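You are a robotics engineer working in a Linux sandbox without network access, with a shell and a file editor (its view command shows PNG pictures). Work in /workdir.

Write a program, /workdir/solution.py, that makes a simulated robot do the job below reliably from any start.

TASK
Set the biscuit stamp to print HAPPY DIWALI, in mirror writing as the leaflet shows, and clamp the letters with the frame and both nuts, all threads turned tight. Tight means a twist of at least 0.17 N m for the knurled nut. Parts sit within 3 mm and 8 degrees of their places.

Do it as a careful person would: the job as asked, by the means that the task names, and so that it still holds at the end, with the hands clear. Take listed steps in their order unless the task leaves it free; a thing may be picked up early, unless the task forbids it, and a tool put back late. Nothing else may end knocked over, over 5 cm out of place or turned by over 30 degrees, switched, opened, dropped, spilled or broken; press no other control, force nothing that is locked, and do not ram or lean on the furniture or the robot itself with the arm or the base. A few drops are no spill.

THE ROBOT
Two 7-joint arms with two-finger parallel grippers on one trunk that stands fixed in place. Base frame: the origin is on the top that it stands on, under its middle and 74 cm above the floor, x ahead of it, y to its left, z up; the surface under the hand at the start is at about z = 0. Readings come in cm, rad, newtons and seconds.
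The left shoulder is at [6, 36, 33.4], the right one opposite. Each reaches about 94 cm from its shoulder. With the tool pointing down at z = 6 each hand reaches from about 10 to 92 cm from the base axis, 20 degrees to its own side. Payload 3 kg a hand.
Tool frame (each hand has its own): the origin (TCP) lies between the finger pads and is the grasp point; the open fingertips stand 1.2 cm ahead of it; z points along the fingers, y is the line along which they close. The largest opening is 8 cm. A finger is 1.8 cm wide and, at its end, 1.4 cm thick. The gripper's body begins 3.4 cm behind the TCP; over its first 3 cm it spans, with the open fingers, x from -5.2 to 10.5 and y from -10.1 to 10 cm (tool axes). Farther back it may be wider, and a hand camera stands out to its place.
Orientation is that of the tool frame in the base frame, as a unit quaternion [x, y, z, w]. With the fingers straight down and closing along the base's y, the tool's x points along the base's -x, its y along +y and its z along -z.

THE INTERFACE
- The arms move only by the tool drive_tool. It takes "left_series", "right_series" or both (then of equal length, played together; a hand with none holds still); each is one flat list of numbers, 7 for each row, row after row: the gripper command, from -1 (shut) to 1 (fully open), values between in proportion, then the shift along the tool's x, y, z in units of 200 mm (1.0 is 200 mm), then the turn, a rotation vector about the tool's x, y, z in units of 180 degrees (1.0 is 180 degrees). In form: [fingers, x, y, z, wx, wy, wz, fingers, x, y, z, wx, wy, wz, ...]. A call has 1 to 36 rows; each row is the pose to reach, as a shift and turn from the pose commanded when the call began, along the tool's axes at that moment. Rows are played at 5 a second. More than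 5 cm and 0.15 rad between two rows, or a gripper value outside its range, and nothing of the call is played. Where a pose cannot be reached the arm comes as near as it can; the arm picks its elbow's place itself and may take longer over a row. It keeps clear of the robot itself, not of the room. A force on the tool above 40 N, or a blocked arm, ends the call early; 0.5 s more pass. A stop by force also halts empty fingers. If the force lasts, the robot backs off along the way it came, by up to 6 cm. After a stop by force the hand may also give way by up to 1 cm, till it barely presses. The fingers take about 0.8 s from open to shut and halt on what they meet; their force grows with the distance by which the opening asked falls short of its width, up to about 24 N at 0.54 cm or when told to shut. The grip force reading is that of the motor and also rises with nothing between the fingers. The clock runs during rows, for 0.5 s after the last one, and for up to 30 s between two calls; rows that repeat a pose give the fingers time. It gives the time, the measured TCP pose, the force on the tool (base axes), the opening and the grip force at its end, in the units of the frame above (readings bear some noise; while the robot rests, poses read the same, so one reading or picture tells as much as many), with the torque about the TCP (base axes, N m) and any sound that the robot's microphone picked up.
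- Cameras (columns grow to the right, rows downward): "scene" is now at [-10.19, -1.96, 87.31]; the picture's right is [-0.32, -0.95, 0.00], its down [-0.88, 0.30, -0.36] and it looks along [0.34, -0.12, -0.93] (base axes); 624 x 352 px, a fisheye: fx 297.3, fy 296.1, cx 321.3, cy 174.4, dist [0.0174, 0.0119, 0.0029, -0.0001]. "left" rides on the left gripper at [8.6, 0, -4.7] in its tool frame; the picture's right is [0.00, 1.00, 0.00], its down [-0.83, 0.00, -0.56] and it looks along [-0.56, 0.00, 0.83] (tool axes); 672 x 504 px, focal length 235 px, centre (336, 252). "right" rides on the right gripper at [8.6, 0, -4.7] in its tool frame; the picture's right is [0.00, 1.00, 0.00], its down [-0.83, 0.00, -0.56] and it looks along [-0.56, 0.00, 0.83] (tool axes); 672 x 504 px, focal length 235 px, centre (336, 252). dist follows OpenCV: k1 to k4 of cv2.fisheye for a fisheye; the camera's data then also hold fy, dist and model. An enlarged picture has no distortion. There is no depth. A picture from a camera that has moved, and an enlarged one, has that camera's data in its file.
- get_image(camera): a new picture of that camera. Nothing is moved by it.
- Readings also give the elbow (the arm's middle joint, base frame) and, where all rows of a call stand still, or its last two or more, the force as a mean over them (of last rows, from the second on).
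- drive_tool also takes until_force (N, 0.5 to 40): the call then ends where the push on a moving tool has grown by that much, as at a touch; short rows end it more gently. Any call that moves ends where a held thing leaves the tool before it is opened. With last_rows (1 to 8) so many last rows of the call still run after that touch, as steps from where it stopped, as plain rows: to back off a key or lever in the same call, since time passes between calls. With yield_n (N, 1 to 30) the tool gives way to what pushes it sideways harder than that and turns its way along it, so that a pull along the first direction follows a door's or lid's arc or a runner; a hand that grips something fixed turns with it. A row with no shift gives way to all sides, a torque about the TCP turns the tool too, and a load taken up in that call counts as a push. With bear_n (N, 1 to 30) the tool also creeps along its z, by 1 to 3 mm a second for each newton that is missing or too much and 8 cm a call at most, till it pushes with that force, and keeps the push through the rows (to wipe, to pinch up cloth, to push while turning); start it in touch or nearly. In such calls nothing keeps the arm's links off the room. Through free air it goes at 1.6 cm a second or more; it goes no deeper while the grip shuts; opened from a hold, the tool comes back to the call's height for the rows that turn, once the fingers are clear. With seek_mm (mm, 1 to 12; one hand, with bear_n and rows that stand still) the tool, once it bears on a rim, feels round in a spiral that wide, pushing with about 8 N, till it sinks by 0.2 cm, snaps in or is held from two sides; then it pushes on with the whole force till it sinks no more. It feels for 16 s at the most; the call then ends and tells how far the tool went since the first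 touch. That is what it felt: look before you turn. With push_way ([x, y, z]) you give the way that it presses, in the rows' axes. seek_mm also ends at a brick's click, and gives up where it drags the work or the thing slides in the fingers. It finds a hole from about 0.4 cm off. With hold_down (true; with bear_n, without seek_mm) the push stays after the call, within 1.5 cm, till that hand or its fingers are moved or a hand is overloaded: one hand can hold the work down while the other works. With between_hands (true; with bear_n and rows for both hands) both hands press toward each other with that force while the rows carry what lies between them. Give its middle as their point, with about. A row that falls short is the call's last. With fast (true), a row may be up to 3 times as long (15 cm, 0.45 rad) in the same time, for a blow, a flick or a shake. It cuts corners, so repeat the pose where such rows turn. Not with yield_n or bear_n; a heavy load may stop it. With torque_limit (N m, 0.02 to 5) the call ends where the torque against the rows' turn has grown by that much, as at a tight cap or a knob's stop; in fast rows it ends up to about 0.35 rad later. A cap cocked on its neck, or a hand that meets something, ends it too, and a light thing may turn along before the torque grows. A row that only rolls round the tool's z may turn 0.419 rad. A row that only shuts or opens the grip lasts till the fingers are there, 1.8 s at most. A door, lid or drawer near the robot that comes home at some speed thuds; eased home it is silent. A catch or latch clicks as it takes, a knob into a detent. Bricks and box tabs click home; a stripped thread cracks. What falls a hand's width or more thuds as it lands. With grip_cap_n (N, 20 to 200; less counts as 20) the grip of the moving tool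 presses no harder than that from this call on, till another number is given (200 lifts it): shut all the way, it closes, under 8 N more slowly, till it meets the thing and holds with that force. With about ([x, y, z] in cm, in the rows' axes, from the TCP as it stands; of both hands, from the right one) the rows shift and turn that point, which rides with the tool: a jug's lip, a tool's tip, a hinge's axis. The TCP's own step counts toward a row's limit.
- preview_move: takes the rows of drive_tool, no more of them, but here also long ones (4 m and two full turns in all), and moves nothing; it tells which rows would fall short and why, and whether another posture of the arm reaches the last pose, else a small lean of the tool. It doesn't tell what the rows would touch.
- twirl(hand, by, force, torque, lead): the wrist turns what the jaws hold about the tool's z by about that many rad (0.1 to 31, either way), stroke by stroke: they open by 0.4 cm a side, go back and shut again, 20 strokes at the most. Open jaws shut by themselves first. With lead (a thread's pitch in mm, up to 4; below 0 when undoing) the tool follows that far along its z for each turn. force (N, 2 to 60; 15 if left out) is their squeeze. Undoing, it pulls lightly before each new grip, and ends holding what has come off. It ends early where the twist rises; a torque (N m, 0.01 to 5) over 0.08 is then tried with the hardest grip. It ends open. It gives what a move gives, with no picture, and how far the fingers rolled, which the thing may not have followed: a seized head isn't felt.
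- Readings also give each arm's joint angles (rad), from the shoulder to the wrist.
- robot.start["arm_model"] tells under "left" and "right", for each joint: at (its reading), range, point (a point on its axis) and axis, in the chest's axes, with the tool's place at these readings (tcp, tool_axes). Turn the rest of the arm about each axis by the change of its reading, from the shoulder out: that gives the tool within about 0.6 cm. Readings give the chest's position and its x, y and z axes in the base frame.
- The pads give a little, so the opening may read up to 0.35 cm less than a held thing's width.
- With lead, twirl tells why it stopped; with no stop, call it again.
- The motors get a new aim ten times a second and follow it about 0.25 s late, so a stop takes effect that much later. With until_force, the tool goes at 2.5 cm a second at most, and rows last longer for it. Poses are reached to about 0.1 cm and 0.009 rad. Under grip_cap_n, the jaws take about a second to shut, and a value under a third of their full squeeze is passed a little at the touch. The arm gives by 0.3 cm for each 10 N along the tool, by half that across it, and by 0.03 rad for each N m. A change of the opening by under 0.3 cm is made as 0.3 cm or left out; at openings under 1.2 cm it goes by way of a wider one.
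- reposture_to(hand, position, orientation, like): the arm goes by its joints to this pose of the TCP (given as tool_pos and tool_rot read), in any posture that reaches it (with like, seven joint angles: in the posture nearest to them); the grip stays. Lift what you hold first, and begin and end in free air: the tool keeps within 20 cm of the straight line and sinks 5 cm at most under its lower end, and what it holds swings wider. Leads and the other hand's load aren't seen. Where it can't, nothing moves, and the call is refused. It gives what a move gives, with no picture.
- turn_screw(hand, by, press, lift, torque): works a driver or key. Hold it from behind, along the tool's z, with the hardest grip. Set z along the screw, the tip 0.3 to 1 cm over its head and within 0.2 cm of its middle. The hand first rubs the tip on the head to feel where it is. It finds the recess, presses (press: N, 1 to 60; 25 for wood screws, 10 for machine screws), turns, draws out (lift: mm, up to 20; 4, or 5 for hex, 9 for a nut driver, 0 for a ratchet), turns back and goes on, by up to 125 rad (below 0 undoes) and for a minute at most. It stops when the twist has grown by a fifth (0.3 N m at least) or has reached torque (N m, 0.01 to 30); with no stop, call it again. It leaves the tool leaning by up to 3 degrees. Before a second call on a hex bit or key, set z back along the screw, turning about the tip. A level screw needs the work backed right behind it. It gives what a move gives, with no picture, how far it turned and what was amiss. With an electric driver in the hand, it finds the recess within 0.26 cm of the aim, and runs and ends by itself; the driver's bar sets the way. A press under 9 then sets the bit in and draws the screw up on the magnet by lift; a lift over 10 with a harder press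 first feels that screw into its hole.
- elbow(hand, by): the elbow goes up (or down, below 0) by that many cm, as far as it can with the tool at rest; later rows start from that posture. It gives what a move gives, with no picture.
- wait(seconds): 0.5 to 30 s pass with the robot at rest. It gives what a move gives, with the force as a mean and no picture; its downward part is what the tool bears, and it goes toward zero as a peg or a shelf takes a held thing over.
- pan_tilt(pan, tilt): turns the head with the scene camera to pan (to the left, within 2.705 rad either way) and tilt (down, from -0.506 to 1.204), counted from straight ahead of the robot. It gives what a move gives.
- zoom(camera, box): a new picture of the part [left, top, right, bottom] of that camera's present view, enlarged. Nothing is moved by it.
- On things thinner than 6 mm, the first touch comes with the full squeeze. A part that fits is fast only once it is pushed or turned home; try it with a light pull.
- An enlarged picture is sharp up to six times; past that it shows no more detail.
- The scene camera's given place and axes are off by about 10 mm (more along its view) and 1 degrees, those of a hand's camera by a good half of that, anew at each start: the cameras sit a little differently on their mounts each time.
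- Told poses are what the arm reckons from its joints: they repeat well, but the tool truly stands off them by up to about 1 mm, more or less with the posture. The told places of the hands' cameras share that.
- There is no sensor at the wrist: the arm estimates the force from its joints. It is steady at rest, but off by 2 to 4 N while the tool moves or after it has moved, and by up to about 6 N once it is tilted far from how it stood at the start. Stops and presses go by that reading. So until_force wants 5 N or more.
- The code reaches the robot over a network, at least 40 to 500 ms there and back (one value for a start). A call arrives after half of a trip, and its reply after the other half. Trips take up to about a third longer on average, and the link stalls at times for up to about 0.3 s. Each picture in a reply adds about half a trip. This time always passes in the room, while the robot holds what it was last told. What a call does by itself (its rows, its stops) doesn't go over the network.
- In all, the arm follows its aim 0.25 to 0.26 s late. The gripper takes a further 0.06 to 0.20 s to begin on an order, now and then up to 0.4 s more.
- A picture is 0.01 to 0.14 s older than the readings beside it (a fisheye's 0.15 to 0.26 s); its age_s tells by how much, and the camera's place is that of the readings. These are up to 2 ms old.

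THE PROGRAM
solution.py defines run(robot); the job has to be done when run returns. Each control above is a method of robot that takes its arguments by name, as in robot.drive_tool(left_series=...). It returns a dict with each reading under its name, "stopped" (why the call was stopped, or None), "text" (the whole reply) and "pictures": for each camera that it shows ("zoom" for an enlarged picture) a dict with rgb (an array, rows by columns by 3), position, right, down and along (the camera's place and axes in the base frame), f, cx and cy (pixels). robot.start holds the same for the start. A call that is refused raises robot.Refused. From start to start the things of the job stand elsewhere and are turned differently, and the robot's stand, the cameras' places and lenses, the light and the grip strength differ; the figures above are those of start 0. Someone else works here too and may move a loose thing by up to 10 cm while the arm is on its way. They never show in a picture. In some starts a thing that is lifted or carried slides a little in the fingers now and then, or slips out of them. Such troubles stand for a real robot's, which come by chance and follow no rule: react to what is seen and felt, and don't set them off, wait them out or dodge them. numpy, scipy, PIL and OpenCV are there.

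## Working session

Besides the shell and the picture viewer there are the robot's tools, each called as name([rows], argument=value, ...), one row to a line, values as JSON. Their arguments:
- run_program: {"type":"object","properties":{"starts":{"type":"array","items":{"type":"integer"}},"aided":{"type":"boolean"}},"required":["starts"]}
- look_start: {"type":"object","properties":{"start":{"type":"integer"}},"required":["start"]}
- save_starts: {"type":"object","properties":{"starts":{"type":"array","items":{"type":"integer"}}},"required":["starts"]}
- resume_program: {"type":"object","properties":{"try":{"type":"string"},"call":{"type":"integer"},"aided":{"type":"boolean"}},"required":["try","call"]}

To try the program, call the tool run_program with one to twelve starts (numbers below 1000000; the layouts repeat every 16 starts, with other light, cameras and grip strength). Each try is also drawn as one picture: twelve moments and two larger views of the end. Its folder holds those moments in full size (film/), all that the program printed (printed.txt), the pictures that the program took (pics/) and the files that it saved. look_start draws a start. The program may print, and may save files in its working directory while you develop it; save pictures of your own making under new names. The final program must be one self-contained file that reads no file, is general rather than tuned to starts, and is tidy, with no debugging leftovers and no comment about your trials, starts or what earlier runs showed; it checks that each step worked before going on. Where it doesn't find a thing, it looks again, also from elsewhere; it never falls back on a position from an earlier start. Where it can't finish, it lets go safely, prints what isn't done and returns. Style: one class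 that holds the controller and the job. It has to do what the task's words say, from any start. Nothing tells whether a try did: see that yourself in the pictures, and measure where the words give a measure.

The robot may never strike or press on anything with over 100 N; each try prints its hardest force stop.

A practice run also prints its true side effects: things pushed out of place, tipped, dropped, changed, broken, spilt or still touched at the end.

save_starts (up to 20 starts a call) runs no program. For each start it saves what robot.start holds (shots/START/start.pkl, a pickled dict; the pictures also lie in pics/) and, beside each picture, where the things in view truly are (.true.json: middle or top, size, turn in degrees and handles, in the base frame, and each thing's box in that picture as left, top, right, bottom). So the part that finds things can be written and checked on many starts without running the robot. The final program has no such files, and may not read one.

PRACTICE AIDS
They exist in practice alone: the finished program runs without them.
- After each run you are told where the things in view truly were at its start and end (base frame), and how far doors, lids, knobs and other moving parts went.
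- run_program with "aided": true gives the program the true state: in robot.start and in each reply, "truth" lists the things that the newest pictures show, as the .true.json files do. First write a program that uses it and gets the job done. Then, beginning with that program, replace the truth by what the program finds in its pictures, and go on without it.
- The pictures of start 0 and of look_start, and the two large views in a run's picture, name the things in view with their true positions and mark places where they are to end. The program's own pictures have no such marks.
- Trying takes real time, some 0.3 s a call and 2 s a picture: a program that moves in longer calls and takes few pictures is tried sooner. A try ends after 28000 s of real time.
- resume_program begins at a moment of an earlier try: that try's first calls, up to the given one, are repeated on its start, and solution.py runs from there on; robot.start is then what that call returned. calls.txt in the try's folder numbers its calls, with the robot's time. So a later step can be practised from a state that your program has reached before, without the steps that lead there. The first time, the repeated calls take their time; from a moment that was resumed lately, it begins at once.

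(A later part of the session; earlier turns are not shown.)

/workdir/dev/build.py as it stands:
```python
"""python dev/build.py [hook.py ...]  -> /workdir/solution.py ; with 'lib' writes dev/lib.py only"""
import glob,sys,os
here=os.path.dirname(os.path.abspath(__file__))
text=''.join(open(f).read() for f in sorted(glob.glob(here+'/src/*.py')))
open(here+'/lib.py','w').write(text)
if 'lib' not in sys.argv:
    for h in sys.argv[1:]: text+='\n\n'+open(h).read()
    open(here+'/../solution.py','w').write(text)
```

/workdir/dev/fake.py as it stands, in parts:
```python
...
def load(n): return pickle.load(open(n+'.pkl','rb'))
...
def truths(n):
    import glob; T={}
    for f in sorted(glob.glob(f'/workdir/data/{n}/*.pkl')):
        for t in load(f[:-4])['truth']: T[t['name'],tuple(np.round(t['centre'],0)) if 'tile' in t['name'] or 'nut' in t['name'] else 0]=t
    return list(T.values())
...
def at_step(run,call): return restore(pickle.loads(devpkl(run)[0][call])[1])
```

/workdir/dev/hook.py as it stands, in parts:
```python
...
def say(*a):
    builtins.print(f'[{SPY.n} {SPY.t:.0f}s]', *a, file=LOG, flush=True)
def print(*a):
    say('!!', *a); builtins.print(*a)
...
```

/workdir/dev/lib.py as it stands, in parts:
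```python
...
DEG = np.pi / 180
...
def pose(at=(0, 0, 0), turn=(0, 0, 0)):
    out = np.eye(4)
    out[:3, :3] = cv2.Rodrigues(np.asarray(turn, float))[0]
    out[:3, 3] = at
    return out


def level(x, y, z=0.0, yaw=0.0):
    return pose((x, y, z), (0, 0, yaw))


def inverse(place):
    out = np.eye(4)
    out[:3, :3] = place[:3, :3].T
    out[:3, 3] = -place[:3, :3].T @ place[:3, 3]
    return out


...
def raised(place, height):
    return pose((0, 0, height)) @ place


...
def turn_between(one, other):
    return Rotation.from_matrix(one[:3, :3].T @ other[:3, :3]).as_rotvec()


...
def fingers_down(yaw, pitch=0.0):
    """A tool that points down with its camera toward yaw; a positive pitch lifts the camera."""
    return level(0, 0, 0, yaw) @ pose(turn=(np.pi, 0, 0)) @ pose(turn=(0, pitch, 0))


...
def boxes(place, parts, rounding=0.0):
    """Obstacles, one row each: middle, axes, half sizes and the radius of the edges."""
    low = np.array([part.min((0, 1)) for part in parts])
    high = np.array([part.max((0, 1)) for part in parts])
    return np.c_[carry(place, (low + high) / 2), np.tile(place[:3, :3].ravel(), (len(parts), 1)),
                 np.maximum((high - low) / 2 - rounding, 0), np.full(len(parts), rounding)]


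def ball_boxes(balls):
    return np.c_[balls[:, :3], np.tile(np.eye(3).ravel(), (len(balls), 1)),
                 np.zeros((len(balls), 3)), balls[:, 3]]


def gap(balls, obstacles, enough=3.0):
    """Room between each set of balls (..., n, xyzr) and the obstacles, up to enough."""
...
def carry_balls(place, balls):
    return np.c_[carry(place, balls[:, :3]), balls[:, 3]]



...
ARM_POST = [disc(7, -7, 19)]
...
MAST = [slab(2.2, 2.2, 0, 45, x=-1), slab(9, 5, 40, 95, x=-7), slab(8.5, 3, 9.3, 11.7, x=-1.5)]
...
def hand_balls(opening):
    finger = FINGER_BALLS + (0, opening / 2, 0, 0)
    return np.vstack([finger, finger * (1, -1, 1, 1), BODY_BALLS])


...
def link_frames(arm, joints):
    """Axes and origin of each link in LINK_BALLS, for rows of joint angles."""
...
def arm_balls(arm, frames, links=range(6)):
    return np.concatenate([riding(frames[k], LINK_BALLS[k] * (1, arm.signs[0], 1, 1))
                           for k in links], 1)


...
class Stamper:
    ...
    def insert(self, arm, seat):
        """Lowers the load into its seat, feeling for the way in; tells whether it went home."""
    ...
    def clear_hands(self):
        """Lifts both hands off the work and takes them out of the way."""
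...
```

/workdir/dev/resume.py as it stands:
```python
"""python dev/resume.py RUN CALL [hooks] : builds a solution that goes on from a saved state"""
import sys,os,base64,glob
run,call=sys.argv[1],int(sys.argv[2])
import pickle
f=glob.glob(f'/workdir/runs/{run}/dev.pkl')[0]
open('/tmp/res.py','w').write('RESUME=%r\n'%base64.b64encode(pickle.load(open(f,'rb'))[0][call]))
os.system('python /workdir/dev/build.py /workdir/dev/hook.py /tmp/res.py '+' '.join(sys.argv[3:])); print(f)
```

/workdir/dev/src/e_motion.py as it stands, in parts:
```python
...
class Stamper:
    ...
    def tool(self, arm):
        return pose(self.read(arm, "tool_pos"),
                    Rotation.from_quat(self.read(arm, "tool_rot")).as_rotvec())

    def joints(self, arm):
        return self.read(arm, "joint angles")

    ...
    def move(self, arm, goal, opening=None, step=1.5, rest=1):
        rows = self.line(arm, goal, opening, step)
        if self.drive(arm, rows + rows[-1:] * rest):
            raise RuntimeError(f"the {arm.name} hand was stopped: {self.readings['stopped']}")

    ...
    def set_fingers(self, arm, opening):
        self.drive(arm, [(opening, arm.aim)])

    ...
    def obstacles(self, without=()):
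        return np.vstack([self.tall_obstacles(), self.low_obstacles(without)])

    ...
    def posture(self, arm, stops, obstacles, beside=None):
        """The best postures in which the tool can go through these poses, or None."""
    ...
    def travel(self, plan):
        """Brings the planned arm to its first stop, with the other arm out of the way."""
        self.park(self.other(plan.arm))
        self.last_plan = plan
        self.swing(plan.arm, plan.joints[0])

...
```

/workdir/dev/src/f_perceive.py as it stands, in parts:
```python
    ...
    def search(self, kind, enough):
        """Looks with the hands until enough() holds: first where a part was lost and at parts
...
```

```bash
cd /workdir; cut -c1-230 runs/026_start13/log.txt | grep -v "block\|tray\|stop \|seen\|survey" | head -62
```

```text
[212 292s] ===== raising the hands cpu1 pics0
[212 292s] ===== placing the W tile cpu1 pics0
[212 292s] plan left tile[ 19.99 -23.89   0.75]-66 tilt90 q0.84 cost9.2 pitch0 yaw-1 open3.4 STAGE 
[217 299s] look left L[ 16.9  -29.75   1.22]-70 q0.93 err[0.1  0.05 0.02]0; tile[ 20.12 -23.85   0.74]133 tilt90 q0.86 err[ 0.02  0.05 -0.06]-45 IS W
[217 299s] plan left tile[ 20.12 -23.85   0.74]133 tilt90 q0.86 cost7.8 pitch0 yaw-1 open3.4 STAGE at hand
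[221 306s] grip 2.35 2.44 [-0.02 -0.03 -0.  ] [0.4 1.3 0. ]
[230 321s] look left tile[20.22  4.06  0.74]39 tilt90 q0.84 err[ 0.22  0.06 -0.06]-81 IS W
[230 321s] plan right tile[20.22  4.06  0.74]39 tilt90 q0.84 cost0.9 pitch45 yaw-59 open3.6 STAGE 
[236 332s] look right tile[20.1   3.91  0.76]50 tilt90 q0.76 err[ 0.1  -0.09 -0.04]-70 IS W
[236 332s] plan right tile[20.1   3.91  0.76]50 tilt90 q0.76 cost-0.4 pitch45 yaw-59 open3.6 STAGE at hand
[240 338s] grip 1.83 2.59 [ 0.    0.02 -0.03] [ 1.5 -0.3  1.3]
[249 356s] look right W[20.01  3.8   1.23]-90 q0.92 err[-0.09 -0.1   0.03]-0
[249 356s] plan right W[20.01  3.8   1.23]-90 q0.92 cost0.9 pitch-0 yaw-90 open2.9 direct 
[252 363s] look right W[19.99  3.83  1.23]-91 q0.90 err[-0.11 -0.07  0.03]-1
[252 363s] plan right W[19.99  3.83  1.23]-91 q0.90 cost-0.7 pitch0 yaw-91 open2.9 direct at hand
[256 369s] grip 1.83 1.9 [-0.08  0.01 -0.  ] [-1.5 -0.2  0.2]
[260 374s] load [ 0.01  0.   -0.  ] [-0.44  0.64 -0.31] q0.00 0.83  err[-0.1  -0.01  0.03]-0
[265 382s] insert (0, 0) h0.03 [-0.02 -0.04  0.03] [-2.  -1.6  0.4] True
[269 386s] ===== placing the A tile cpu3 pics8
[269 386s] plan left A[22.77 -7.48  1.22]-162 q0.97 cost1.0 pitch0 yaw18 open2.9 direct 
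[273 394s] look left A[22.95 -7.39  1.22]-163 q0.93 err[0.05 0.11 0.02]-0; nut[ 24.8  -14.63   0.92]-2 q0.80 err[0.1  0.07 0.02]
[273 394s] plan left A[22.95 -7.39  1.22]-163 q0.93 cost-0.6 pitch-0 yaw17 open2.9 direct at hand
[277 400s] grip 1.85 1.9 [-0.03 -0.04 -0.02] [-0.7  0.3 -0.1]
[281 406s] load [-0.02  0.11  0.  ] [ 0.43 -0.47  0.13] q0.00 0.86  err[0.15 0.02 0.03]0
[286 413s] insert (0, 0) h0.01 [ 0.03 -0.08  0.01] [-0.2  0.8  0.7] True
[290 417s] ===== placing the L tile cpu3 pics12
[290 417s] plan left L[ 16.9  -29.75   1.22]-70 q0.93 cost2.1 pitch-10 yaw20 open2.5 STAGE 
[292 420s] REFUSED reposture_to it found no way there; nothing moved
[294 421s] REFUSED reposture_to it found no way there; nothing moved
[296 422s] REFUSED reposture_to it found no way there; nothing moved
[298 424s] REFUSED reposture_to it found no way there; nothing moved
[299 425s] TEXT left hand out of reach, approached as far as the arm can: row 2 (row 2: the arm would meet the robot's body; short by 0.4 cm and 0.017 rad) left joints allow a turn about the tool's z of: [0.349, -0.349]
[299 425s] !! While placing the L tile: the left hand fell short of its aim.
[299 425s] ===== sorting things out cpu4 pics12
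[315 441s] ===== placing the L tile cpu6 pics22
[315 441s] plan left L[ 16.72 -29.76   1.22]-69 q0.94 cost3.2 pitch-20 yaw51 open3.2 STAGE 
[316 441s] REFUSED reposture_to it found no way there; nothing moved
[318 445s] REFUSED reposture_to it found no way there; nothing moved
[320 446s] REFUSED reposture_to it found no way there; nothing moved
[322 448s] REFUSED reposture_to it found no way there; nothing moved
[324 449s] REFUSED reposture_to it found no way there; nothing moved
[325 450s] TEXT left hand out of reach, approached as far as the arm can: row 3 (row 3: the arm would meet the robot's body; short by 0.4 cm and 0.017 rad) left joints allow a turn about the tool's z of: [0.873, -0.349]
[325 450s] driven [-0.02  0.    0.01  0.01 -0.03  0.    0.04]
[327 452s] look left L[ 16.89 -29.77   1.2 ]-68 q0.92 err[0.09 0.03 0.  ]2
[327 452s] plan left L[ 16.89 -29.77   1.2 ]-68 q0.92 cost2.0 pitch-20 yaw36 open2.9 STAGE at hand
[328 454s] TEXT left hand out of reach, approached as far as the arm can: row 1 (row 1: the arm would meet the robot's body; short by 1.2 cm and 0.087 rad) left joints allow a turn about the tool's z of: [0.873, -0.349]
[328 454s] !! While placing the L tile: the left hand fell short of its aim.
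[328 454s] ===== sorting things out cpu8 pics23
[341 462s] ===== placing the L tile cpu10 pics32
[341 462s] plan left L[ 16.72 -29.76   1.22]-69 q0.94 cost3.6 pitch-20 yaw6 open2.9 STAGE 
[343 471s] REFUSED reposture_to it found no way there; nothing moved
[345 472s] REFUSED reposture_to it found no way there; nothing moved
[347 474s] REFUSED reposture_to it found no way there; nothing moved
[348 476s] TEXT left hand out of reach, approached as far as the arm can: row 6 (row 6: the arm would meet the robot's body; short by 0.4 cm and 0.017 rad) left joints allow a turn about the tool's z of: [0.349, -0.873]
[348 476s] driven [ 0.03 -0.04 -0.04  0.    0.05 -0.01 -0.02]
[350 477s] look left L[ 16.9  -29.73   1.22]-70 q0.79 err[0.1  0.07 0.02]-0
[350 477s] plan left L[ 16.9  -29.73   1.22]-70 q0.79 cost2.2 pitch-20 yaw5 open2.9 STAGE at hand
[351 479s] TEXT left hand out of reach, approached as far as the arm can: row 1 (row 1: the arm would meet the robot's body; short by 1.2 cm and 0.0 rad) left joints allow a turn about the tool's z of: [0.349, -0.873]
[351 479s] !! While placing the L tile: the left hand fell short of its aim.
[351 479s] ===== sorting things out cpu12 pics33
[364 486s] ===== placing the L tile cpu15 pics42
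[364 486s] plan left L[ 16.72 -29.76   1.22]-69 q0.94 cost3.7 pitch-10 yaw21 open2.5 STAGE 
```

```bash
cd /workdir; cat /tmp/q6.py | head -30; grep -n "TEXT" runs/026_start13/log.txt | cut -c1-60; ls runs/026_start13 | head; sed -n 299,301p runs/026_start13/calls.txt | cut -c1-400
```

```text
import sys; sys.path.insert(0,'/workdir/dev')
from fake import *
def meas(c,a,J):
    fr=link_frames(a,J); hand=riding(fr[-1],rough_hand_balls(c.width(a))); o=c.other(a)
    outer=np.concatenate([arm_balls(a,fr,(4,5)),hand],1); inner=arm_balls(a,fr,(0,1))[:,None]; ou=outer[:,:,None]
    own=(np.linalg.norm(ou[...,:3]-inner[...,:3],axis=3)-ou[...,3]-inner[...,3]).min()
    whole=np.concatenate([arm_balls(a,fr,range(1,6)),hand],1); fore=np.concatenate([arm_balls(a,fr,range(2,6)),hand],1)
    g=lambda b,O:gap(b,O,30).min()
    return f"own{own:.1f} other{g(whole,ball_boxes(c.body_balls(o))):.1f} post{g(fore,boxes(level(*a.shoulder[:2]),ARM_POST,7)):.1f} opost{g(whole,boxes(level(*o.shoulder[:2]),ARM_POST,7)):.1f} mast{g(whole,boxes(np.eye(4),MAST,1)):.1f} lim{limit_room(a,J).min():.2f}"
seats=TILE_SEATS+[FRAME_SEAT]+NUT_SEATS
if __name__=='__main__':
  for run,call in (('025_start0',237),('025_start0',313),('025_start9',199),('025_start11',290),('025_start14',296),('025_start12',286),('025_start12',246),('025_start13',211)):
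    c=at_step(run,call); seat=[s for s in seats if not among(s,c.seated)][0]
    th=[t for t in c.things if (t.kind,t.letter)==(seat.kind,seat.letter)] or [t for t in c.things if (t.kind,t.letter)==(seat.kind,None)]
    p=th[0].letter==seat.letter and c.plan_pick(th,seat) or c.plan_pick(th,None); a=p.arm
    c.readings=dict(c.readings); c.readings[c.other(a).name+'_joint angles']=c.other(a).rest
    print(run,call,a.name,p.stops[0][:3,3],p.joints[0],meas(c,a,p.joints[:1]))
  import re
  for run,call in (('025_start2',181),('025_start0',249)):
    c=at_step(run,call); a=c.arms[0]; print(run,c.tool(a)[:3,3],c.joints(a),meas(c,a,c.joints(a)[None]))
46:[299 425s] TEXT left hand out of reach, approached as far
67:[325 450s] TEXT left hand out of reach, approached as far
72:[328 454s] TEXT left hand out of reach, approached as far
81:[348 476s] TEXT left hand out of reach, approached as far
86:[351 479s] TEXT left hand out of reach, approached as far
95:[371 499s] TEXT left hand out of reach, approached as far
104:[387 520s] TEXT left hand out of reach, approached as fa
114:[409 542s] TEXT left hand out of reach, approached as fa
calls.txt
dev.pkl
film
film.png
log.txt
pics
printed.txt
solution.py
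299 432.9 s reposture_to
300 433.1 s get_image
301 433.4 s zoom
```

```bash
cd /workdir; cat > /tmp/job5.py <<'EOF'
def job(c):
    c.clear_hands()
    arm = c.arms[0]; out = []
    post = np.array([6, -36, 0.])
    for bearing, z, dyaw, pitch in [(30, 6, 0, 0), (30, 6, 0, -20), (30, 12, 0, 0), (30, 20, 0, 0), (30, 6, 30, 0), (30, 6, 90, 0), (30, 12, 90, 0), (30, 6, 150, 0), (30, 6, 180, 0), (30, 6, 180, 40), (30, 4, 180, 45), (30, 6, 0, -30),
                                    (60, 6, 0, 0), (60, 6, 0, -20), (60, 6, 90, 0), (60, 6, 180, 40), (60, 6, 180, 0), (90, 6, 0, 0), (90, 6, 0, -20), (5, 6, 0, 0), (5, 6, 0, -20), (5, 6, 180, 40)]:
        way = np.array([np.cos(bearing * DEG), np.sin(bearing * DEG), 0])
        start = pose(post + (26 if dyaw else 20) * way + (0, 0, z + 3)) @ fingers_down((bearing + dyaw) * DEG, pitch * DEG)
        end = pose(post + 8 * way + (0, 0, z)) @ fingers_down((bearing + dyaw) * DEG, pitch * DEG)
        plan = c.posture(arm, [start], c.obstacles())
        if not plan:
            say('noplan', bearing, z, dyaw, pitch); continue
        try:
            c.travel(plan); c.move(arm, raised(start, -3), 3.0)
        except RuntimeError as e:
            say('fail', e); continue
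        try:
            c.move(arm, end, step=1.0)
        except RuntimeError as e:
            pass
        out.append(((bearing, z, dyaw, pitch), c.joints(arm), c.joints(c.arms[1]), c.tool(arm), c.readings['text']))
        say('probe', bearing, z, dyaw, pitch, np.linalg.norm((c.tool(arm)[:3, 3] - post)[:2]))
        try:
            c.move(arm, start, step=2.0)
        except RuntimeError as e:
            say('back fail', e)
    pickle.dump(out, open('probe.pkl', 'wb'))
EOF
python dev/resume.py 026_start13 290 /tmp/job5.py; sed -n 286,292p runs/026_start13/calls.txt; grep -n "=====" runs/026_start13/log.txt | head -4; sed -n 209,214p runs/026_start13/calls.txt
```

```text
/workdir/runs/026_start13/dev.pkl
286 413.3 s drive_tool
287 414.4 s drive_tool
288 415.6 s drive_tool
289 417.1 s drive_tool
290 417.3 s zoom
291 419.6 s reposture_to
292 420.7 s reposture_to
1:[212 292s] ===== raising the hands cpu1 pics0
2:[212 292s] ===== placing the W tile cpu1 pics0
28:[269 386s] ===== placing the A tile cpu3 pics8
40:[290 417s] ===== placing the L tile cpu3 pics12
209 288.5 s drive_tool
210 290.0 s drive_tool
211 290.2 s zoom
212 291.5 s wait
213 294.1 s reposture_to
214 296.0 s reposture_to
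```

resume_program(try="026_start13", call=290, aided=false)

```text
start 13: the program ran to its end; ended at 599 s after 84 calls; force stops 0; side effects: none; picture: runs/027_start13/film.png
truly, at the start (base frame, cm): stamp block middle [31.8, 0.2, 1.9], turned -90.0 degrees; letter h tile middle [34.6, 29.3, 1.6], turned -90.0 degrees; letter p tile middle [13.1, 13.1, 1.2], turned 11.0 degrees; letter d tile middle [43.9, 19.0, 1.6], turned -98.0 degrees; letter i tile middle [16.9, 10.4, 1.2], turned -143.0 degrees; letter w tile middle [20.1, -23.9, 0.8], turned -2.0 degrees; letter a tile middle [34.6, 24.1, 1.6], turned -90.0 degrees; letter l tile middle [16.8, -29.8, 1.2], turned -70.0 degrees; letter i tile middle [42.1, 9.5, 1.2], turned 80.0 degrees; teal frame middle [39.8, -23.8, 2.3], turned -90.0 degrees; knurled nut middle [24.7, -14.7, 0.9], turned 159.0 degrees; letter e tile middle [40.8, 29.3, 1.6], turned -90.0 degrees; letter tray middle [34.6, 24.1, 0.7], turned -90.0 degrees; stamp leaflet middle [57.4, 1.9, 13.3], turned -90.0 degrees; napkin middle [26.5, 49.3, 2.0], its own corners [[27.4, 50.7, 0.1], [16.8, 43.7, 0.3], [16.5, 53.3, 0.8], [26.9, 46.8, 5.4]], 19% lying open; frame tray middle [33.8, -23.8, 0.8], turned -90.0 degrees
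truly, at the end (base frame, cm): stamp block middle [31.8, 0.2, 1.9], turned -90.0 degrees; letter h tile middle [33.9, -3.3, 3.0], turned -90.0 degrees; letter a tile middle [29.6, 1.1, 3.0], turned -90.0 degrees; letter p tile middle [34.0, 0.2, 3.0], turned -90.0 degrees; letter p tile middle [34.0, 2.0, 3.0], turned -89.0 degrees; letter y tile middle [34.0, 3.8, 3.0], turned -91.0 degrees; letter d tile middle [29.6, -4.2, 3.0], turned -90.0 degrees; letter i tile middle [29.5, -2.4, 3.0], turned -90.0 degrees; letter w tile middle [29.6, -0.7, 3.0], turned -90.0 degrees; letter a tile middle [33.9, -1.5, 3.0], turned -90.0 degrees; letter l tile middle [16.8, -29.8, 1.2], turned -70.0 degrees; letter i tile middle [42.1, 9.5, 1.2], turned 80.0 degrees; teal frame middle [39.8, -23.8, 2.3], turned -90.0 degrees; knurled nut middle [24.7, -14.7, 0.9], turned 159.0 degrees; letter t tile middle [31.0, -26.0, 1.6], turned -90.0 degrees; frame tray middle [33.8, -23.8, 0.8], turned -90.0 degrees
```

```bash
cd /workdir; grep -v "TEXT\|REFUSED" runs/027_start13/log.txt | cut -c1-100; cat > /tmp/k1.py <<'EOF'
import sys; sys.path.insert(0,'/workdir/dev')
from fake import *
c=at_step('026_start13',290); a,o=c.arms
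P=pickle.load(open('/workdir/runs/027_start13/probe.pkl','rb'))
for key,J,JO,T,text in P:
    fr=link_frames(a,J); ob=ball_boxes(arm_balls(o,link_frames(o,JO),(0,))[0]); post=boxes(level(6,-36),ARM_POST,7)
    hb=carry_balls(T,hand_balls(3.0))
    parts={'body':hb[None],'flange':arm_balls(a,fr,(5,)),'wrist':arm_balls(a,fr,(4,)),'fore':arm_balls(a,fr,(3,))}
    print(key,'body' in text.split('\n')[0]+text[:400],' '.join(f"{k}:{gap(b,post,30)[0]:.1f}/{gap(b,ob,30)[0]:.1f}" for k,b in parts.items()), 'mast%.1f'%gap(arm_balls(a,fr,range(1,6)),boxes(np.eye(4),MAST,1),30)[0],T[:3,3])
EOF
python /tmp/k1.py
```

```text
[292 421s] fail no free way for the left arm
[296 430s] probe 30 6 0 -20 13.844999097146957
[297 432s] fail no free way for the left arm
[300 440s] probe 30 20 0 0 12.64664777717795
[305 452s] probe 30 6 30 0 15.722979997443234
[309 459s] probe 30 6 90 0 20.756138850952023
[313 467s] probe 30 12 90 0 17.42832464696478
[317 474s] probe 30 6 150 0 19.61511661958705
[321 481s] probe 30 6 180 0 21.417481177766913
[325 489s] probe 30 6 180 40 11.9061034767887
[329 498s] probe 30 4 180 45 13.783062069075946
[333 508s] probe 30 6 0 -30 12.76324801921517
[337 515s] probe 60 6 0 0 16.199459867538796
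[341 522s] probe 60 6 0 -20 13.89102228059548
[345 530s] probe 60 6 90 0 20.838102120874634
[349 540s] probe 60 6 180 40 13.067096081379365
[353 551s] probe 60 6 180 0 21.409778139906077
[358 563s] probe 90 6 0 0 18.710002672367526
[364 574s] probe 90 6 0 -20 13.660032942859251
[365 576s] fail no free way for the left arm
[369 585s] probe 5 6 0 -20 13.648534719888433
[373 597s] probe 5 6 180 40 11.660415944553607
[374 599s] END cpu3 pics0
(30, 6, 0, -20) False body:3.1/6.0 flange:7.6/7.6 wrist:11.6/8.1 fore:11.3/0.9 mast7.4 [ 17.98 -29.06   6.03]
(30, 20, 0, 0) False body:6.7/-0.1 flange:12.8/-0.3 wrist:17.7/0.9 fore:22.4/3.2 mast12.2 [ 16.96 -29.69  20.05]
(30, 6, 30, 0) False body:2.3/4.5 flange:5.2/4.8 wrist:8.4/2.4 fore:10.8/1.5 mast5.4 [ 19.6  -28.11   5.93]
(30, 6, 90, 0) False body:3.2/4.7 flange:6.1/5.8 wrist:12.5/6.9 fore:11.4/2.4 mast2.0 [ 23.98 -25.63   5.92]
(30, 12, 90, 0) False body:0.8/0.8 flange:6.9/3.5 wrist:13.7/3.8 fore:15.8/0.9 mast7.5 [ 21.09 -27.28  11.92]
(30, 6, 150, 0) False body:2.5/5.1 flange:8.6/8.5 wrist:11.6/6.0 fore:10.7/1.6 mast1.3 [ 22.98 -26.18   5.98]
(30, 6, 180, 0) False body:3.5/6.1 flange:10.7/10.6 wrist:12.9/7.5 fore:11.5/2.6 mast1.7 [ 24.53 -25.26   5.93]
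(30, 6, 180, 40) False body:-0.3/0.9 flange:9.0/9.9 wrist:13.6/9.8 fore:12.4/2.7 mast10.9 [ 16.33 -30.08   6.01]
(30, 4, 180, 45) False body:1.7/4.1 flange:11.3/13.1 wrist:15.7/13.4 fore:13.4/6.7 mast14.5 [ 17.92 -29.08   3.98]
(30, 6, 0, -30) False body:3.1/6.2 flange:8.2/8.6 wrist:12.4/9.4 fore:11.9/1.8 mast10.7 [ 17.06 -29.63   5.95]
(60, 6, 0, 0) False body:3.6/5.7 flange:5.9/5.5 wrist:8.8/-0.4 fore:15.4/6.1 mast3.3 [ 14.15 -22.     5.98]
(60, 6, 0, -20) False body:3.1/6.0 flange:7.7/7.7 wrist:11.6/5.6 fore:15.2/6.7 mast4.0 [ 12.98 -23.99   5.99]
(60, 6, 90, 0) False body:3.2/4.8 flange:6.2/5.9 wrist:12.6/3.9 fore:17.7/8.6 mast2.8 [ 16.43 -17.96   5.98]
(60, 6, 180, 40) False body:0.7/2.0 flange:10.1/11.0 wrist:13.8/5.3 fore:12.3/0.5 mast4.0 [ 12.51 -24.67   5.96]
(60, 6, 180, 0) False body:3.5/6.0 flange:10.8/10.1 wrist:13.1/4.5 fore:21.3/12.9 mast7.5 [ 16.69 -17.45   5.95]
(90, 6, 0, 0) False body:6.1/8.0 flange:8.3/7.4 wrist:10.8/0.6 fore:19.3/10.3 mast1.9 [  5.99 -17.29   5.93]
(90, 6, 0, -20) False body:2.9/5.8 flange:7.4/7.4 wrist:11.3/4.1 fore:18.5/12.7 mast3.2 [  5.97 -22.34   5.94]
(5, 6, 0, -20) False body:2.9/5.9 flange:7.5/7.6 wrist:11.4/8.7 fore:9.8/1.0 mast9.8 [ 19.6  -34.85   5.94]
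(5, 6, 180, 40) False body:-0.4/0.7 flange:8.7/9.6 wrist:13.3/11.6 fore:12.0/5.1 mast9.8 [ 17.62 -35.03   6.04]
```

```bash
cd /workdir; grep "TEXT" runs/027_start13/log.txt | cut -c60-220 | head -30; python - <<'EOF'
import pickle
s=pickle.load(open('/workdir/shots/13/start.pkl','rb'))
print(s.keys()); print(s['arm_model']['right'])
EOF
```

```text
s the arm can: row 8 (row 8: the arm would meet the robot's body; short by 1.2 cm and 0.0 rad) left joints allow a turn about the tool's z of: [0.0, 0.0]
s the arm can: row 9 (row 9: the arm would meet the other arm; short by 0.9 cm and 0.0 rad) left joints allow a turn about the tool's z of: [0.0, 0.0]
s the arm can: row 12 (row 12: the arm would meet the robot's body; short by 1.1 cm and 0.0 rad) left joints allow a turn about the tool's z of: [0.0, 0.0]
s the arm can: row 6 (row 6: the arm would meet the robot's body; short by 0.5 cm and 0.0 rad) left joints allow a turn about the tool's z of: [4.363, -1.047]
s the arm can: row 10 (row 10: the arm would meet the other arm; short by 0.9 cm and 0.0 rad) left joints allow a turn about the tool's z of: [4.363, 0.0]
s the arm can: row 8 (row 8: the arm would meet the robot's body; short by 1.2 cm and 0.0 rad) left joints allow a turn about the tool's z of: [0.524, 0.0]
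s the arm can: row 6 (row 6: the arm would meet the robot's body; short by 1.1 cm and 0.0 rad) left joints allow a turn about the tool's z of: [6.109, -0.524]
s the arm can: row 16 (row 16: the arm would meet the other arm; short by 1.1 cm and 0.0 rad) left joints allow a turn about the tool's z of: [0.0, 0.0]
s the arm can: row 14 (row 14: the arm would meet the robot's body; short by 1.1 cm and 0.0 rad) left joints allow a turn about the tool's z of: [1.047, -1.047]
s the arm can: row 9 (row 9: the arm would meet the robot's body; short by 1.0 cm and 0.0 rad) left joints allow a turn about the tool's z of: [0.0, 0.0]
s the arm can: row 5 (row 5: the arm would meet the other arm; short by 0.8 cm and 0.0 rad) left joints allow a turn about the tool's z of: [0.524, -0.698]
s the arm can: row 7 (row 7: the arm would meet the robot's body; short by 0.3 cm and 0.0 rad) left joints allow a turn about the tool's z of: [0.0, 0.0]
s the arm can: row 6 (row 6: the arm would meet the robot's body; short by 0.6 cm and 0.0 rad) left joints allow a turn about the tool's z of: [4.363, -1.222]
s the arm can: row 14 (row 14: the arm would meet the other arm; short by 0.4 cm and 0.0 rad) left joints allow a turn about the tool's z of: [0.524, -0.698]
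s the arm can: row 6 (row 6: the arm would meet the robot's body; short by 1.1 cm and 0.0 rad) left joints allow a turn about the tool's z of: [0.524, 0.0]
s the arm can: row 2 (row 2: the arm would meet the other arm; short by 0.6 cm and 0.0 rad) left joints allow a turn about the tool's z of: [0.873, -0.873]
s the arm can: row 8 (row 8: the arm would meet the robot's body; short by 1.1 cm and 0.0 rad) left joints allow a turn about the tool's z of: [0.0, 0.0]
s the arm can: row 7 (row 7: the arm would meet the robot's body; short by 0.6 cm and 0.0 rad) left joints allow a turn about the tool's z of: [0.0, 0.0]
s the arm can: row 16 (row 16: the arm would meet the other arm; short by 0.8 cm and 0.0 rad) left joints allow a turn about the tool's z of: [0.0, 0.0]
dict_keys(['stopped', 'text', 'time_s', 'left_tool_pos', 'left_tool_rot', 'left_force', 'left_torque', 'left_gripper_width', 'left_gripper_force', 'left_joint angles', 'left_elbow', 'right_tool_pos', 'right_tool_rot', 'right_force', 'right_torque', 'right_gripper_width', 'right_gripper_force', 'right_joint angles', 'right_elbow', 'chest position', 'chest axes', 'head pan, tilt', 'pictures', 'arm_model'])
{'at': [0.13212, 0.10681, 0.09495, 1.90119, -0.01117, 1.13569, 0.23195], 'range': [[-2.86234, 2.86234], [-1.72788, 1.72788], [-2.86234, 2.86234], [0.10472, 3.03687], [-2.86234, 2.86234], [-0.57596, 3.12414], [-3.64774, 2.07694]], 'point': [[6.0, -36.0, 0.0], [6.0, -36.0, 0.0], [9.34, -35.56, 31.42], [17.33, -33.71, 30.55], [54.62, -25.02, 21.78], [54.62, -25.02, 21.78], [63.17, -23.01, 11.07]], 'axis': [[0.0, 0.0, 1.0], [-0.1317, 0.9913, 0.0], [0.1057, 0.014, 0.9943], [-0.2246, 0.9744, 0.0101], [0.8821, 0.2077, -0.4229], [-0.2292, 0.9734, -0.0001], [-0.0016, -0.0005, -1.0]], 'slides': [False, False, False, False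, False, False, False], 'tcp': [63.15, -23.01, 1.07], 'tool_axes': [[-1.0, 0.0007, 0.0016], [0.0007, 1.0, -0.0005], [-0.0016, -0.0005, -1.0]]}
```

```bash
cd /workdir; cat > /tmp/k2.py <<'EOF'
import sys; sys.path.insert(0,'/workdir/dev')
from fake import *
for n in range(16):
    out=[]
    for t in truths(n):
        if any(k in t['name'] for k in('tile','nut','teal')):
            p=np.array(t['centre'][:2])
            for nm,q,lim in (('R',(6,-36),18),('L',(6,36),18),('M',(0,0),15)):
                d=np.linalg.norm(p-q)
                if d<lim: out.append(f"{nm}{d:.1f}:{t['name'].replace('letter ','').replace(' tile','')}{p}y{t['yaw']:.0f}")
    print(n,'; '.join(out))
EOF
python /tmp/k2.py; ls runs/027_start13/film | head -20
```

```text
0 
1 
2 L16.6:p[ 9.6 19.8]y-71
3 R16.1:knurled nut[ 22.  -37.3]y168
4 L14.5:i[20.4 34.5]y124
5 
6 
7 M9.8:w[ 7.  -6.9]y142
8 
9 R11.7:w[ 17.6 -34.3]y146; R10.8:knurled nut[ 16.4 -39. ]y-166
10 M14.9:w[14.8  1.4]y159; L12.6:i[12.3 25.1]y-30
11 
12 M10.2:i[10.2 -0.3]y38
13 R12.5:l[ 16.8 -29.8]y-70
14 L11.6:i[15.6 29.4]y172
15 
00_290s.png
01_306s.png
02_340s.png
03_361s.png
04_382s.png
05_404s.png
06_452s.png
07_476s.png
08_504s.png
09_531s.png
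10_592s.png
11_599s.png
```

```bash
cd /workdir; cat > /tmp/job5.py <<'EOF'
def job(c):
    import re
    c.clear_hands()
    out = []
    post = np.array([6, -36, 0.])
    def rows(arm, poses):
        s = []
        for goal in poses:
            s += [-0.25, *(inverse(arm.aim) @ goal)[:3, 3] / 20, *turn_between(arm.aim, goal) / np.pi]
        return [float(v) for v in s]
    first = True
    for arm in c.arms:
      for bearing in (-15, 15, 50):
        way = np.array([np.cos(bearing * DEG), np.sin(bearing * DEG), 0])
        for dyaw, pitches in ((0, (0, -15, -28, -45)), (180, (30, 40, 50, 60, 75))):
            mid = pitches[2]
            plan = None
            for far in (20, 24, 28):
                plan = plan or c.posture(arm, [pose(post + far * way + (0, 0, 9)) @ fingers_down((bearing + dyaw) * DEG, mid * DEG)], c.obstacles())
            if not plan:
                say('noplan', arm.name, bearing, dyaw); continue
            try:
                c.travel(plan); c.set_fingers(arm, 3.0)
            except RuntimeError as e:
                say('fail', e); continue
            for pitch in pitches:
                res = []
                for z in (1.5, 3, 5):
                    at = lambda r: pose(post + r * way + (0, 0, z)) @ fingers_down((bearing + dyaw) * DEG, pitch * DEG)
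                    rs = [19] + list(np.arange(17.5, 7, -0.33))
                    text = c.robot.preview_move(**{arm.name + '_series': rows(arm, [at(r) for r in rs])})['text']
                    if first: say(text[:1500]); first = False
                    out.append((arm.name, bearing, dyaw, pitch, z, rs, text))
    pickle.dump(out, open('probe.pkl', 'wb'))
EOF
python dev/resume.py 026_start13 290 /tmp/job5.py
```

```text
/workdir/runs/026_start13/dev.pkl
```

resume_program(try="026_start13", call=290, aided=false)

```text
start 13: the program ran to its end; ended at 509 s after 160 calls; force stops 0; side effects: none; picture: runs/028_start13/film.png
truly, at the start (base frame, cm): stamp block middle [31.8, 0.2, 1.9], turned -90.0 degrees; letter h tile middle [34.6, 29.3, 1.6], turned -90.0 degrees; letter p tile middle [13.1, 13.1, 1.2], turned 11.0 degrees; letter d tile middle [43.9, 19.0, 1.6], turned -98.0 degrees; letter i tile middle [16.9, 10.4, 1.2], turned -143.0 degrees; letter w tile middle [20.1, -23.9, 0.8], turned -2.0 degrees; letter a tile middle [34.6, 24.1, 1.6], turned -90.0 degrees; letter l tile middle [16.8, -29.8, 1.2], turned -70.0 degrees; letter i tile middle [42.1, 9.5, 1.2], turned 80.0 degrees; teal frame middle [39.8, -23.8, 2.3], turned -90.0 degrees; knurled nut middle [24.7, -14.7, 0.9], turned 159.0 degrees; letter e tile middle [40.8, 29.3, 1.6], turned -90.0 degrees; letter tray middle [34.6, 24.1, 0.7], turned -90.0 degrees; stamp leaflet middle [57.4, 1.9, 13.3], turned -90.0 degrees; napkin middle [26.5, 49.3, 2.0], its own corners [[27.4, 50.7, 0.1], [16.8, 43.7, 0.3], [16.5, 53.3, 0.8], [26.9, 46.8, 5.4]], 19% lying open; frame tray middle [33.8, -23.8, 0.8], turned -90.0 degrees
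truly, at the end (base frame, cm): stamp block middle [31.8, 0.2, 1.9], turned -90.0 degrees; letter h tile middle [33.9, -3.3, 3.0], turned -90.0 degrees; letter a tile middle [29.6, 1.1, 3.0], turned -90.0 degrees; letter p tile middle [34.0, 0.2, 3.0], turned -90.0 degrees; letter p tile middle [34.0, 2.0, 3.0], turned -89.0 degrees; letter y tile middle [34.0, 3.8, 3.0], turned -91.0 degrees; letter d tile middle [29.6, -4.2, 3.0], turned -90.0 degrees; letter i tile middle [29.5, -2.4, 3.0], turned -90.0 degrees; letter w tile middle [29.6, -0.7, 3.0], turned -90.0 degrees; letter a tile middle [33.9, -1.5, 3.0], turned -90.0 degrees; letter l tile middle [16.8, -29.8, 1.2], turned -70.0 degrees; letter i tile middle [42.1, 9.5, 1.2], turned 80.0 degrees; teal frame middle [39.8, -23.8, 2.3], turned -90.0 degrees; knurled nut middle [24.7, -14.7, 0.9], turned 159.0 degrees; knurled nut middle [34.0, -32.4, 0.9], turned -175.0 degrees; letter t tile middle [31.0, -26.0, 1.6], turned -90.0 degrees
```

```bash
cd /workdir; cut -c1-900 runs/028_start13/log.txt | head -30
```

```text
[292 421s] noplan left -15 0
[292 421s] noplan left -15 180
[296 427s] left hand would fall short: row 9, 10, 11, 12, 13, 14, 15, 16, 17, 18, 19, 20, 21, 22, 23, 24, 25, 26, 27, 28, 29, 30, 31, 32, 33 (row 9: the arm would meet the robot's body; short by 0.4 cm and 0.0 rad; no clear posture reaches the last pose from here)
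[450 506s] END cpu1 pics0
```

```bash
cd /workdir; cat > /tmp/k3.py <<'EOF'
import sys,re; sys.path.insert(0,'/workdir/dev')
from fake import *
P=pickle.load(open(sys.argv[1],'rb'))
T={}
for arm,b,dy,p,z,rs,text in P:
    m=re.search(r'\(row (\d+): ([^;]*); short by ([\d.]+) cm',text)
    if not m: v='?'+text[:30]
    else:
        why={"the arm would meet the robot's body":'B','the arm would meet the other arm':'O','the arm would meet itself':'S'}.get(m[2],m[2][:25])
        v=f"{rs[int(m[1])-1]+float(m[3]):.1f}{why}"+('*' if m[1]=='1' else '')
    T.setdefault((arm,b,dy),{}).setdefault(p,[]).append(v)
for k,d in T.items(): print(k,' | '.join(f"{p}: "+' '.join(v) for p,v in d.items()))
EOF
python /tmp/k3.py runs/028_start13/probe.pkl
```

```text
('left', 15, 0) 0: 15.6B 15.6B 15.5B | -15: 14.2B 14.2B 14.2B | -28: 12.8B 12.8B 12.8B | -45: 10.8B 11.2B 11.8B
('left', 15, 180) 30: 16.4B 16.4B 16.3B | 40: 14.5B 14.5B 14.5B | 50: 12.7B 12.7B 11.8B | 60: 10.8B 11.6B 11.8B | 75: 8.1B 11.7B 11.7B
('left', 50, 0) 0: 15.7B 15.7B 15.7B | -15: 14.4B 14.4B 14.4B | -28: 13.1B 13.1B 13.1B | -45: 11.1B 11.4B 11.9B
('left', 50, 180) 30: 16.5B 16.5B 16.4B | 40: 14.7B 14.7B 14.7B | 50: 12.9B 12.9B 12.0B | 60: 11.1B 11.8B 12.0B | 75: 8.2B 11.8B 11.8B
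('right', -15, 0) 0: 25.0joint 4, 7 at its end (1 * 23.8joint 4, 7 at its end (1 * 22.3joint 4, 7 at its end (1 * | -15: 22.8joint 4, 7 at its end (1 * 22.0joint 4, 7 at its end (1 * 21.5joint 4, 7 at its end (1 * | -28: 15.4joint 4, 7 at its end (1  16.3joint 4, 7 at its end (1  17.0joint 4, 7 at its end (1  | -45: 10.5B 10.9B 11.4B
('right', -15, 180) 30: 16.0B 16.0B 15.8B | 40: 14.1B 14.1B 14.1B | 50: 12.4B 12.4B 11.4B | 60: 10.5B 11.3B 11.4B | 75: 7.8B 11.4B 11.4B
('right', 15, 0) 0: 25.0joint 4, 7 at its end (1 * 23.8joint 4, 7 at its end (1 * 22.3joint 4, 7 at its end (1 * | -15: 22.8joint 4, 7 at its end (1 * 22.0joint 4, 7 at its end (1 * 21.5joint 4, 7 at its end (1 * | -28: 15.4joint 4, 7 at its end (1  16.3joint 4, 7 at its end (1  17.0joint 4, 7 at its end (1  | -45: 10.7B 11.2B 11.7B
('right', 15, 180) 30: 16.3B 16.4B 16.2B | 40: 14.5B 14.5B 14.5B | 50: 12.7B 12.7B 11.7B | 60: 10.8B 11.5B 11.7B | 75: 8.0B 11.6B 11.6B
('right', 50, 0) 0: 25.3B* 24.0B* 22.4B* | -15: 22.8joint 4, 7 at its end (1 * 23.1B* 21.8B* | -28: 15.4joint 4, 7 at its end (1  16.3joint 4, 7 at its end (1  17.0joint 4, 7 at its end (1  | -45: 10.9B 11.2B 11.8B
('right', 50, 180) 30: 16.5B 16.5B 16.4B | 40: 14.6B 14.6B 14.6B | 50: 12.8B 12.8B 11.8B | 60: 11.0B 11.6B 11.8B | 75: 8.2B 11.7B 11.7B
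```

```bash
cd /workdir; cat > /tmp/job5.py <<'EOF'
def job(c):
    c.clear_hands()
    out = []
    def rows(arm, poses):
        s = []
        for goal in poses:
            s += [-0.25, *(inverse(arm.aim) @ goal)[:3, 3] / 20, *turn_between(arm.aim, goal) / np.pi]
        return [float(v) for v in s]
    L, R = c.arms
    for arm, post, b0, bs in ((R, (6, -36), 20, range(-60, 91, 15)), (L, (6, 36), -20, range(-90, 61, 15)), (L, (0, 0), 0, range(-60, 61, 15))):
        post = np.array([*post, 0.])
        def at(b, r, z=3, pitch=40):
            return pose(post + r * np.array([np.cos(b * DEG), np.sin(b * DEG), 0]) + (0, 0, z)) @ fingers_down((b + 180) * DEG, pitch * DEG)
        plan = c.posture(arm, [at(b0, 22, 9)], c.obstacles())
        c.travel(plan); c.set_fingers(arm, 3.0)
        for b in bs:
            for z, pitch in ((3, 40), (5, 75)) + (((1.5, 75), (2.2, 75), (2.6, 75), (7, 40), (9, 40), (12, 40)) if b in (15, -15) else ()):
                arc = [at(k, 22, z, pitch) for k in np.linspace(b0, b, 5)]
                rs = [22] * 5 + list(np.arange(18, 5, -0.45))
                text = c.robot.preview_move(**{arm.name + '_series': rows(arm, arc + [at(b, r, z, pitch) for r in rs[5:]])})['text']
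                out.append((arm.name, tuple(post[:2]), (z, pitch), b, z, rs, text))
    pickle.dump(out, open('probe.pkl', 'wb'))
EOF
python dev/resume.py 026_start13 290 /tmp/job5.py
```

```text
/workdir/runs/026_start13/dev.pkl
```

resume_program(try="026_start13", call=290, aided=false)

```text
start 13: the program ran to its end; ended at 450 s after 107 calls; force stops 0; side effects: none; picture: runs/029_start13/film.png
truly, at the start (base frame, cm): stamp block middle [31.8, 0.2, 1.9], turned -90.0 degrees; letter h tile middle [34.6, 29.3, 1.6], turned -90.0 degrees; letter p tile middle [13.1, 13.1, 1.2], turned 11.0 degrees; letter d tile middle [43.9, 19.0, 1.6], turned -98.0 degrees; letter i tile middle [16.9, 10.4, 1.2], turned -143.0 degrees; letter w tile middle [20.1, -23.9, 0.8], turned -2.0 degrees; letter a tile middle [34.6, 24.1, 1.6], turned -90.0 degrees; letter l tile middle [16.8, -29.8, 1.2], turned -70.0 degrees; letter i tile middle [42.1, 9.5, 1.2], turned 80.0 degrees; teal frame middle [39.8, -23.8, 2.3], turned -90.0 degrees; knurled nut middle [24.7, -14.7, 0.9], turned 159.0 degrees; letter e tile middle [40.8, 29.3, 1.6], turned -90.0 degrees; letter tray middle [34.6, 24.1, 0.7], turned -90.0 degrees; stamp leaflet middle [57.4, 1.9, 13.3], turned -90.0 degrees; napkin middle [26.5, 49.3, 2.0], its own corners [[27.4, 50.7, 0.1], [16.8, 43.7, 0.3], [16.5, 53.3, 0.8], [26.9, 46.8, 5.4]], 19% lying open; frame tray middle [33.8, -23.8, 0.8], turned -90.0 degrees
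truly, at the end (base frame, cm): stamp block middle [31.8, 0.2, 1.9], turned -90.0 degrees; letter h tile middle [33.9, -3.3, 3.0], turned -90.0 degrees; letter a tile middle [29.6, 1.1, 3.0], turned -90.0 degrees; letter p tile middle [34.0, 0.2, 3.0], turned -90.0 degrees; letter p tile middle [34.0, 2.0, 3.0], turned -89.0 degrees; letter y tile middle [34.0, 3.8, 3.0], turned -91.0 degrees; letter d tile middle [29.6, -4.2, 3.0], turned -90.0 degrees; letter i tile middle [29.5, -2.4, 3.0], turned -90.0 degrees; letter w tile middle [29.6, -0.7, 3.0], turned -90.0 degrees; letter a tile middle [33.9, -1.5, 3.0], turned -90.0 degrees; letter l tile middle [16.8, -29.8, 1.2], turned -70.0 degrees; letter i tile middle [42.1, 9.5, 1.2], turned 80.0 degrees; teal frame middle [39.8, -23.8, 2.3], turned -90.0 degrees; knurled nut middle [24.7, -14.7, 0.9], turned 159.0 degrees; knurled nut middle [34.0, -32.4, 0.9], turned -175.0 degrees; frame tray middle [33.8, -23.8, 0.8], turned -90.0 degrees
```

```bash
cd /workdir; tail -3 runs/029_start13/log.txt | cut -c1-200; python /tmp/k3.py runs/029_start13/probe.pkl | sed 's/np.float64//g'
```

```text
[397 445s] END cpu1 pics0
('right', ((6.0), (-36.0)), (3, 40)) -60: 13.5B | -45: 13.8B | -30: 14.0B | -15: 14.1B | 0: 14.3B | 15: 14.5B | 30: 14.6B | 45: 14.7B | 60: 14.6B | 75: 14.6B | 90: 14.4B
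('right', ((6.0), (-36.0)), (5, 75)) -60: 10.8B | -45: 11.0B | -30: 11.1B | -15: 11.4B | 0: 11.5B | 15: 11.7B | 30: 11.8B | 45: 11.8B | 60: 11.8B | 75: 11.7B | 90: 26.6B
('right', ((6.0), (-36.0)), (1.5, 75)) -15: 7.7B | 15: 8.1B
('right', ((6.0), (-36.0)), (2.2, 75)) -15: 9.7B | 15: 10.1B
('right', ((6.0), (-36.0)), (2.6, 75)) -15: 11.1B | 15: 11.4B
('right', ((6.0), (-36.0)), (7, 40)) -15: 11.4B | 15: 11.7B
('right', ((6.0), (-36.0)), (9, 40)) -15: 11.4B | 15: 11.8B
('right', ((6.0), (-36.0)), (12, 40)) -15: 11.5B | 15: 11.8B
('left', ((6.0), (36.0)), (3, 40)) -90: 14.5B | -75: 14.6B | -60: 14.7B | -45: 14.7B | -30: 14.7B | -15: 14.6B | 0: 14.4B | 15: 14.2B | 30: 14.0B | 45: 13.8B | 60: 13.7B
('left', ((6.0), (36.0)), (5, 75)) -90: 26.6B | -75: 11.8B | -60: 11.9B | -45: 11.9B | -30: 11.9B | -15: 11.8B | 0: 11.6B | 15: 11.5B | 30: 11.3B | 45: 11.1B | 60: 10.9B
('left', ((6.0), (36.0)), (1.5, 75)) -15: 8.1B | 15: 7.8B
('left', ((6.0), (36.0)), (2.2, 75)) -15: 10.1B | 15: 9.7B
('left', ((6.0), (36.0)), (2.6, 75)) -15: 11.5B | 15: 11.3B
('left', ((6.0), (36.0)), (7, 40)) -15: 11.9B | 15: 11.5B
('left', ((6.0), (36.0)), (9, 40)) -15: 11.9B | 15: 11.5B
('left', ((6.0), (36.0)), (12, 40)) -15: 11.9B | 15: 11.5B
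('left', ((0.0), (0.0)), (3, 40)) -60: 27.5B | -45: 6.6B | -30: 6.6B | -15: 6.6B | 0: 6.6B | 15: 6.6B | 30: 6.6B | 45: 6.6B | 60: 26.9B
('left', ((0.0), (0.0)), (5, 75)) -60: 27.5B | -45: 6.5B | -30: 6.5B | -15: 6.5B | 0: 6.5B | 15: 6.5B | 30: 6.5B | 45: 6.5B | 60: 27.0B
('left', ((0.0), (0.0)), (1.5, 75)) -15: ?every row is in reach | 15: ?every row is in reach
('left', ((0.0), (0.0)), (2.2, 75)) -15: 6.6B | 15: 6.6B
('left', ((0.0), (0.0)), (2.6, 75)) -15: 6.6B | 15: 6.7B
('left', ((0.0), (0.0)), (7, 40)) -15: ?every row is in reach | 15: ?every row is in reach
('left', ((0.0), (0.0)), (9, 40)) -15: ?every row is in reach | 15: ?every row is in reach
('left', ((0.0), (0.0)), (12, 40)) -15: ?every row is in reach | 15: ?every row is in reach
```

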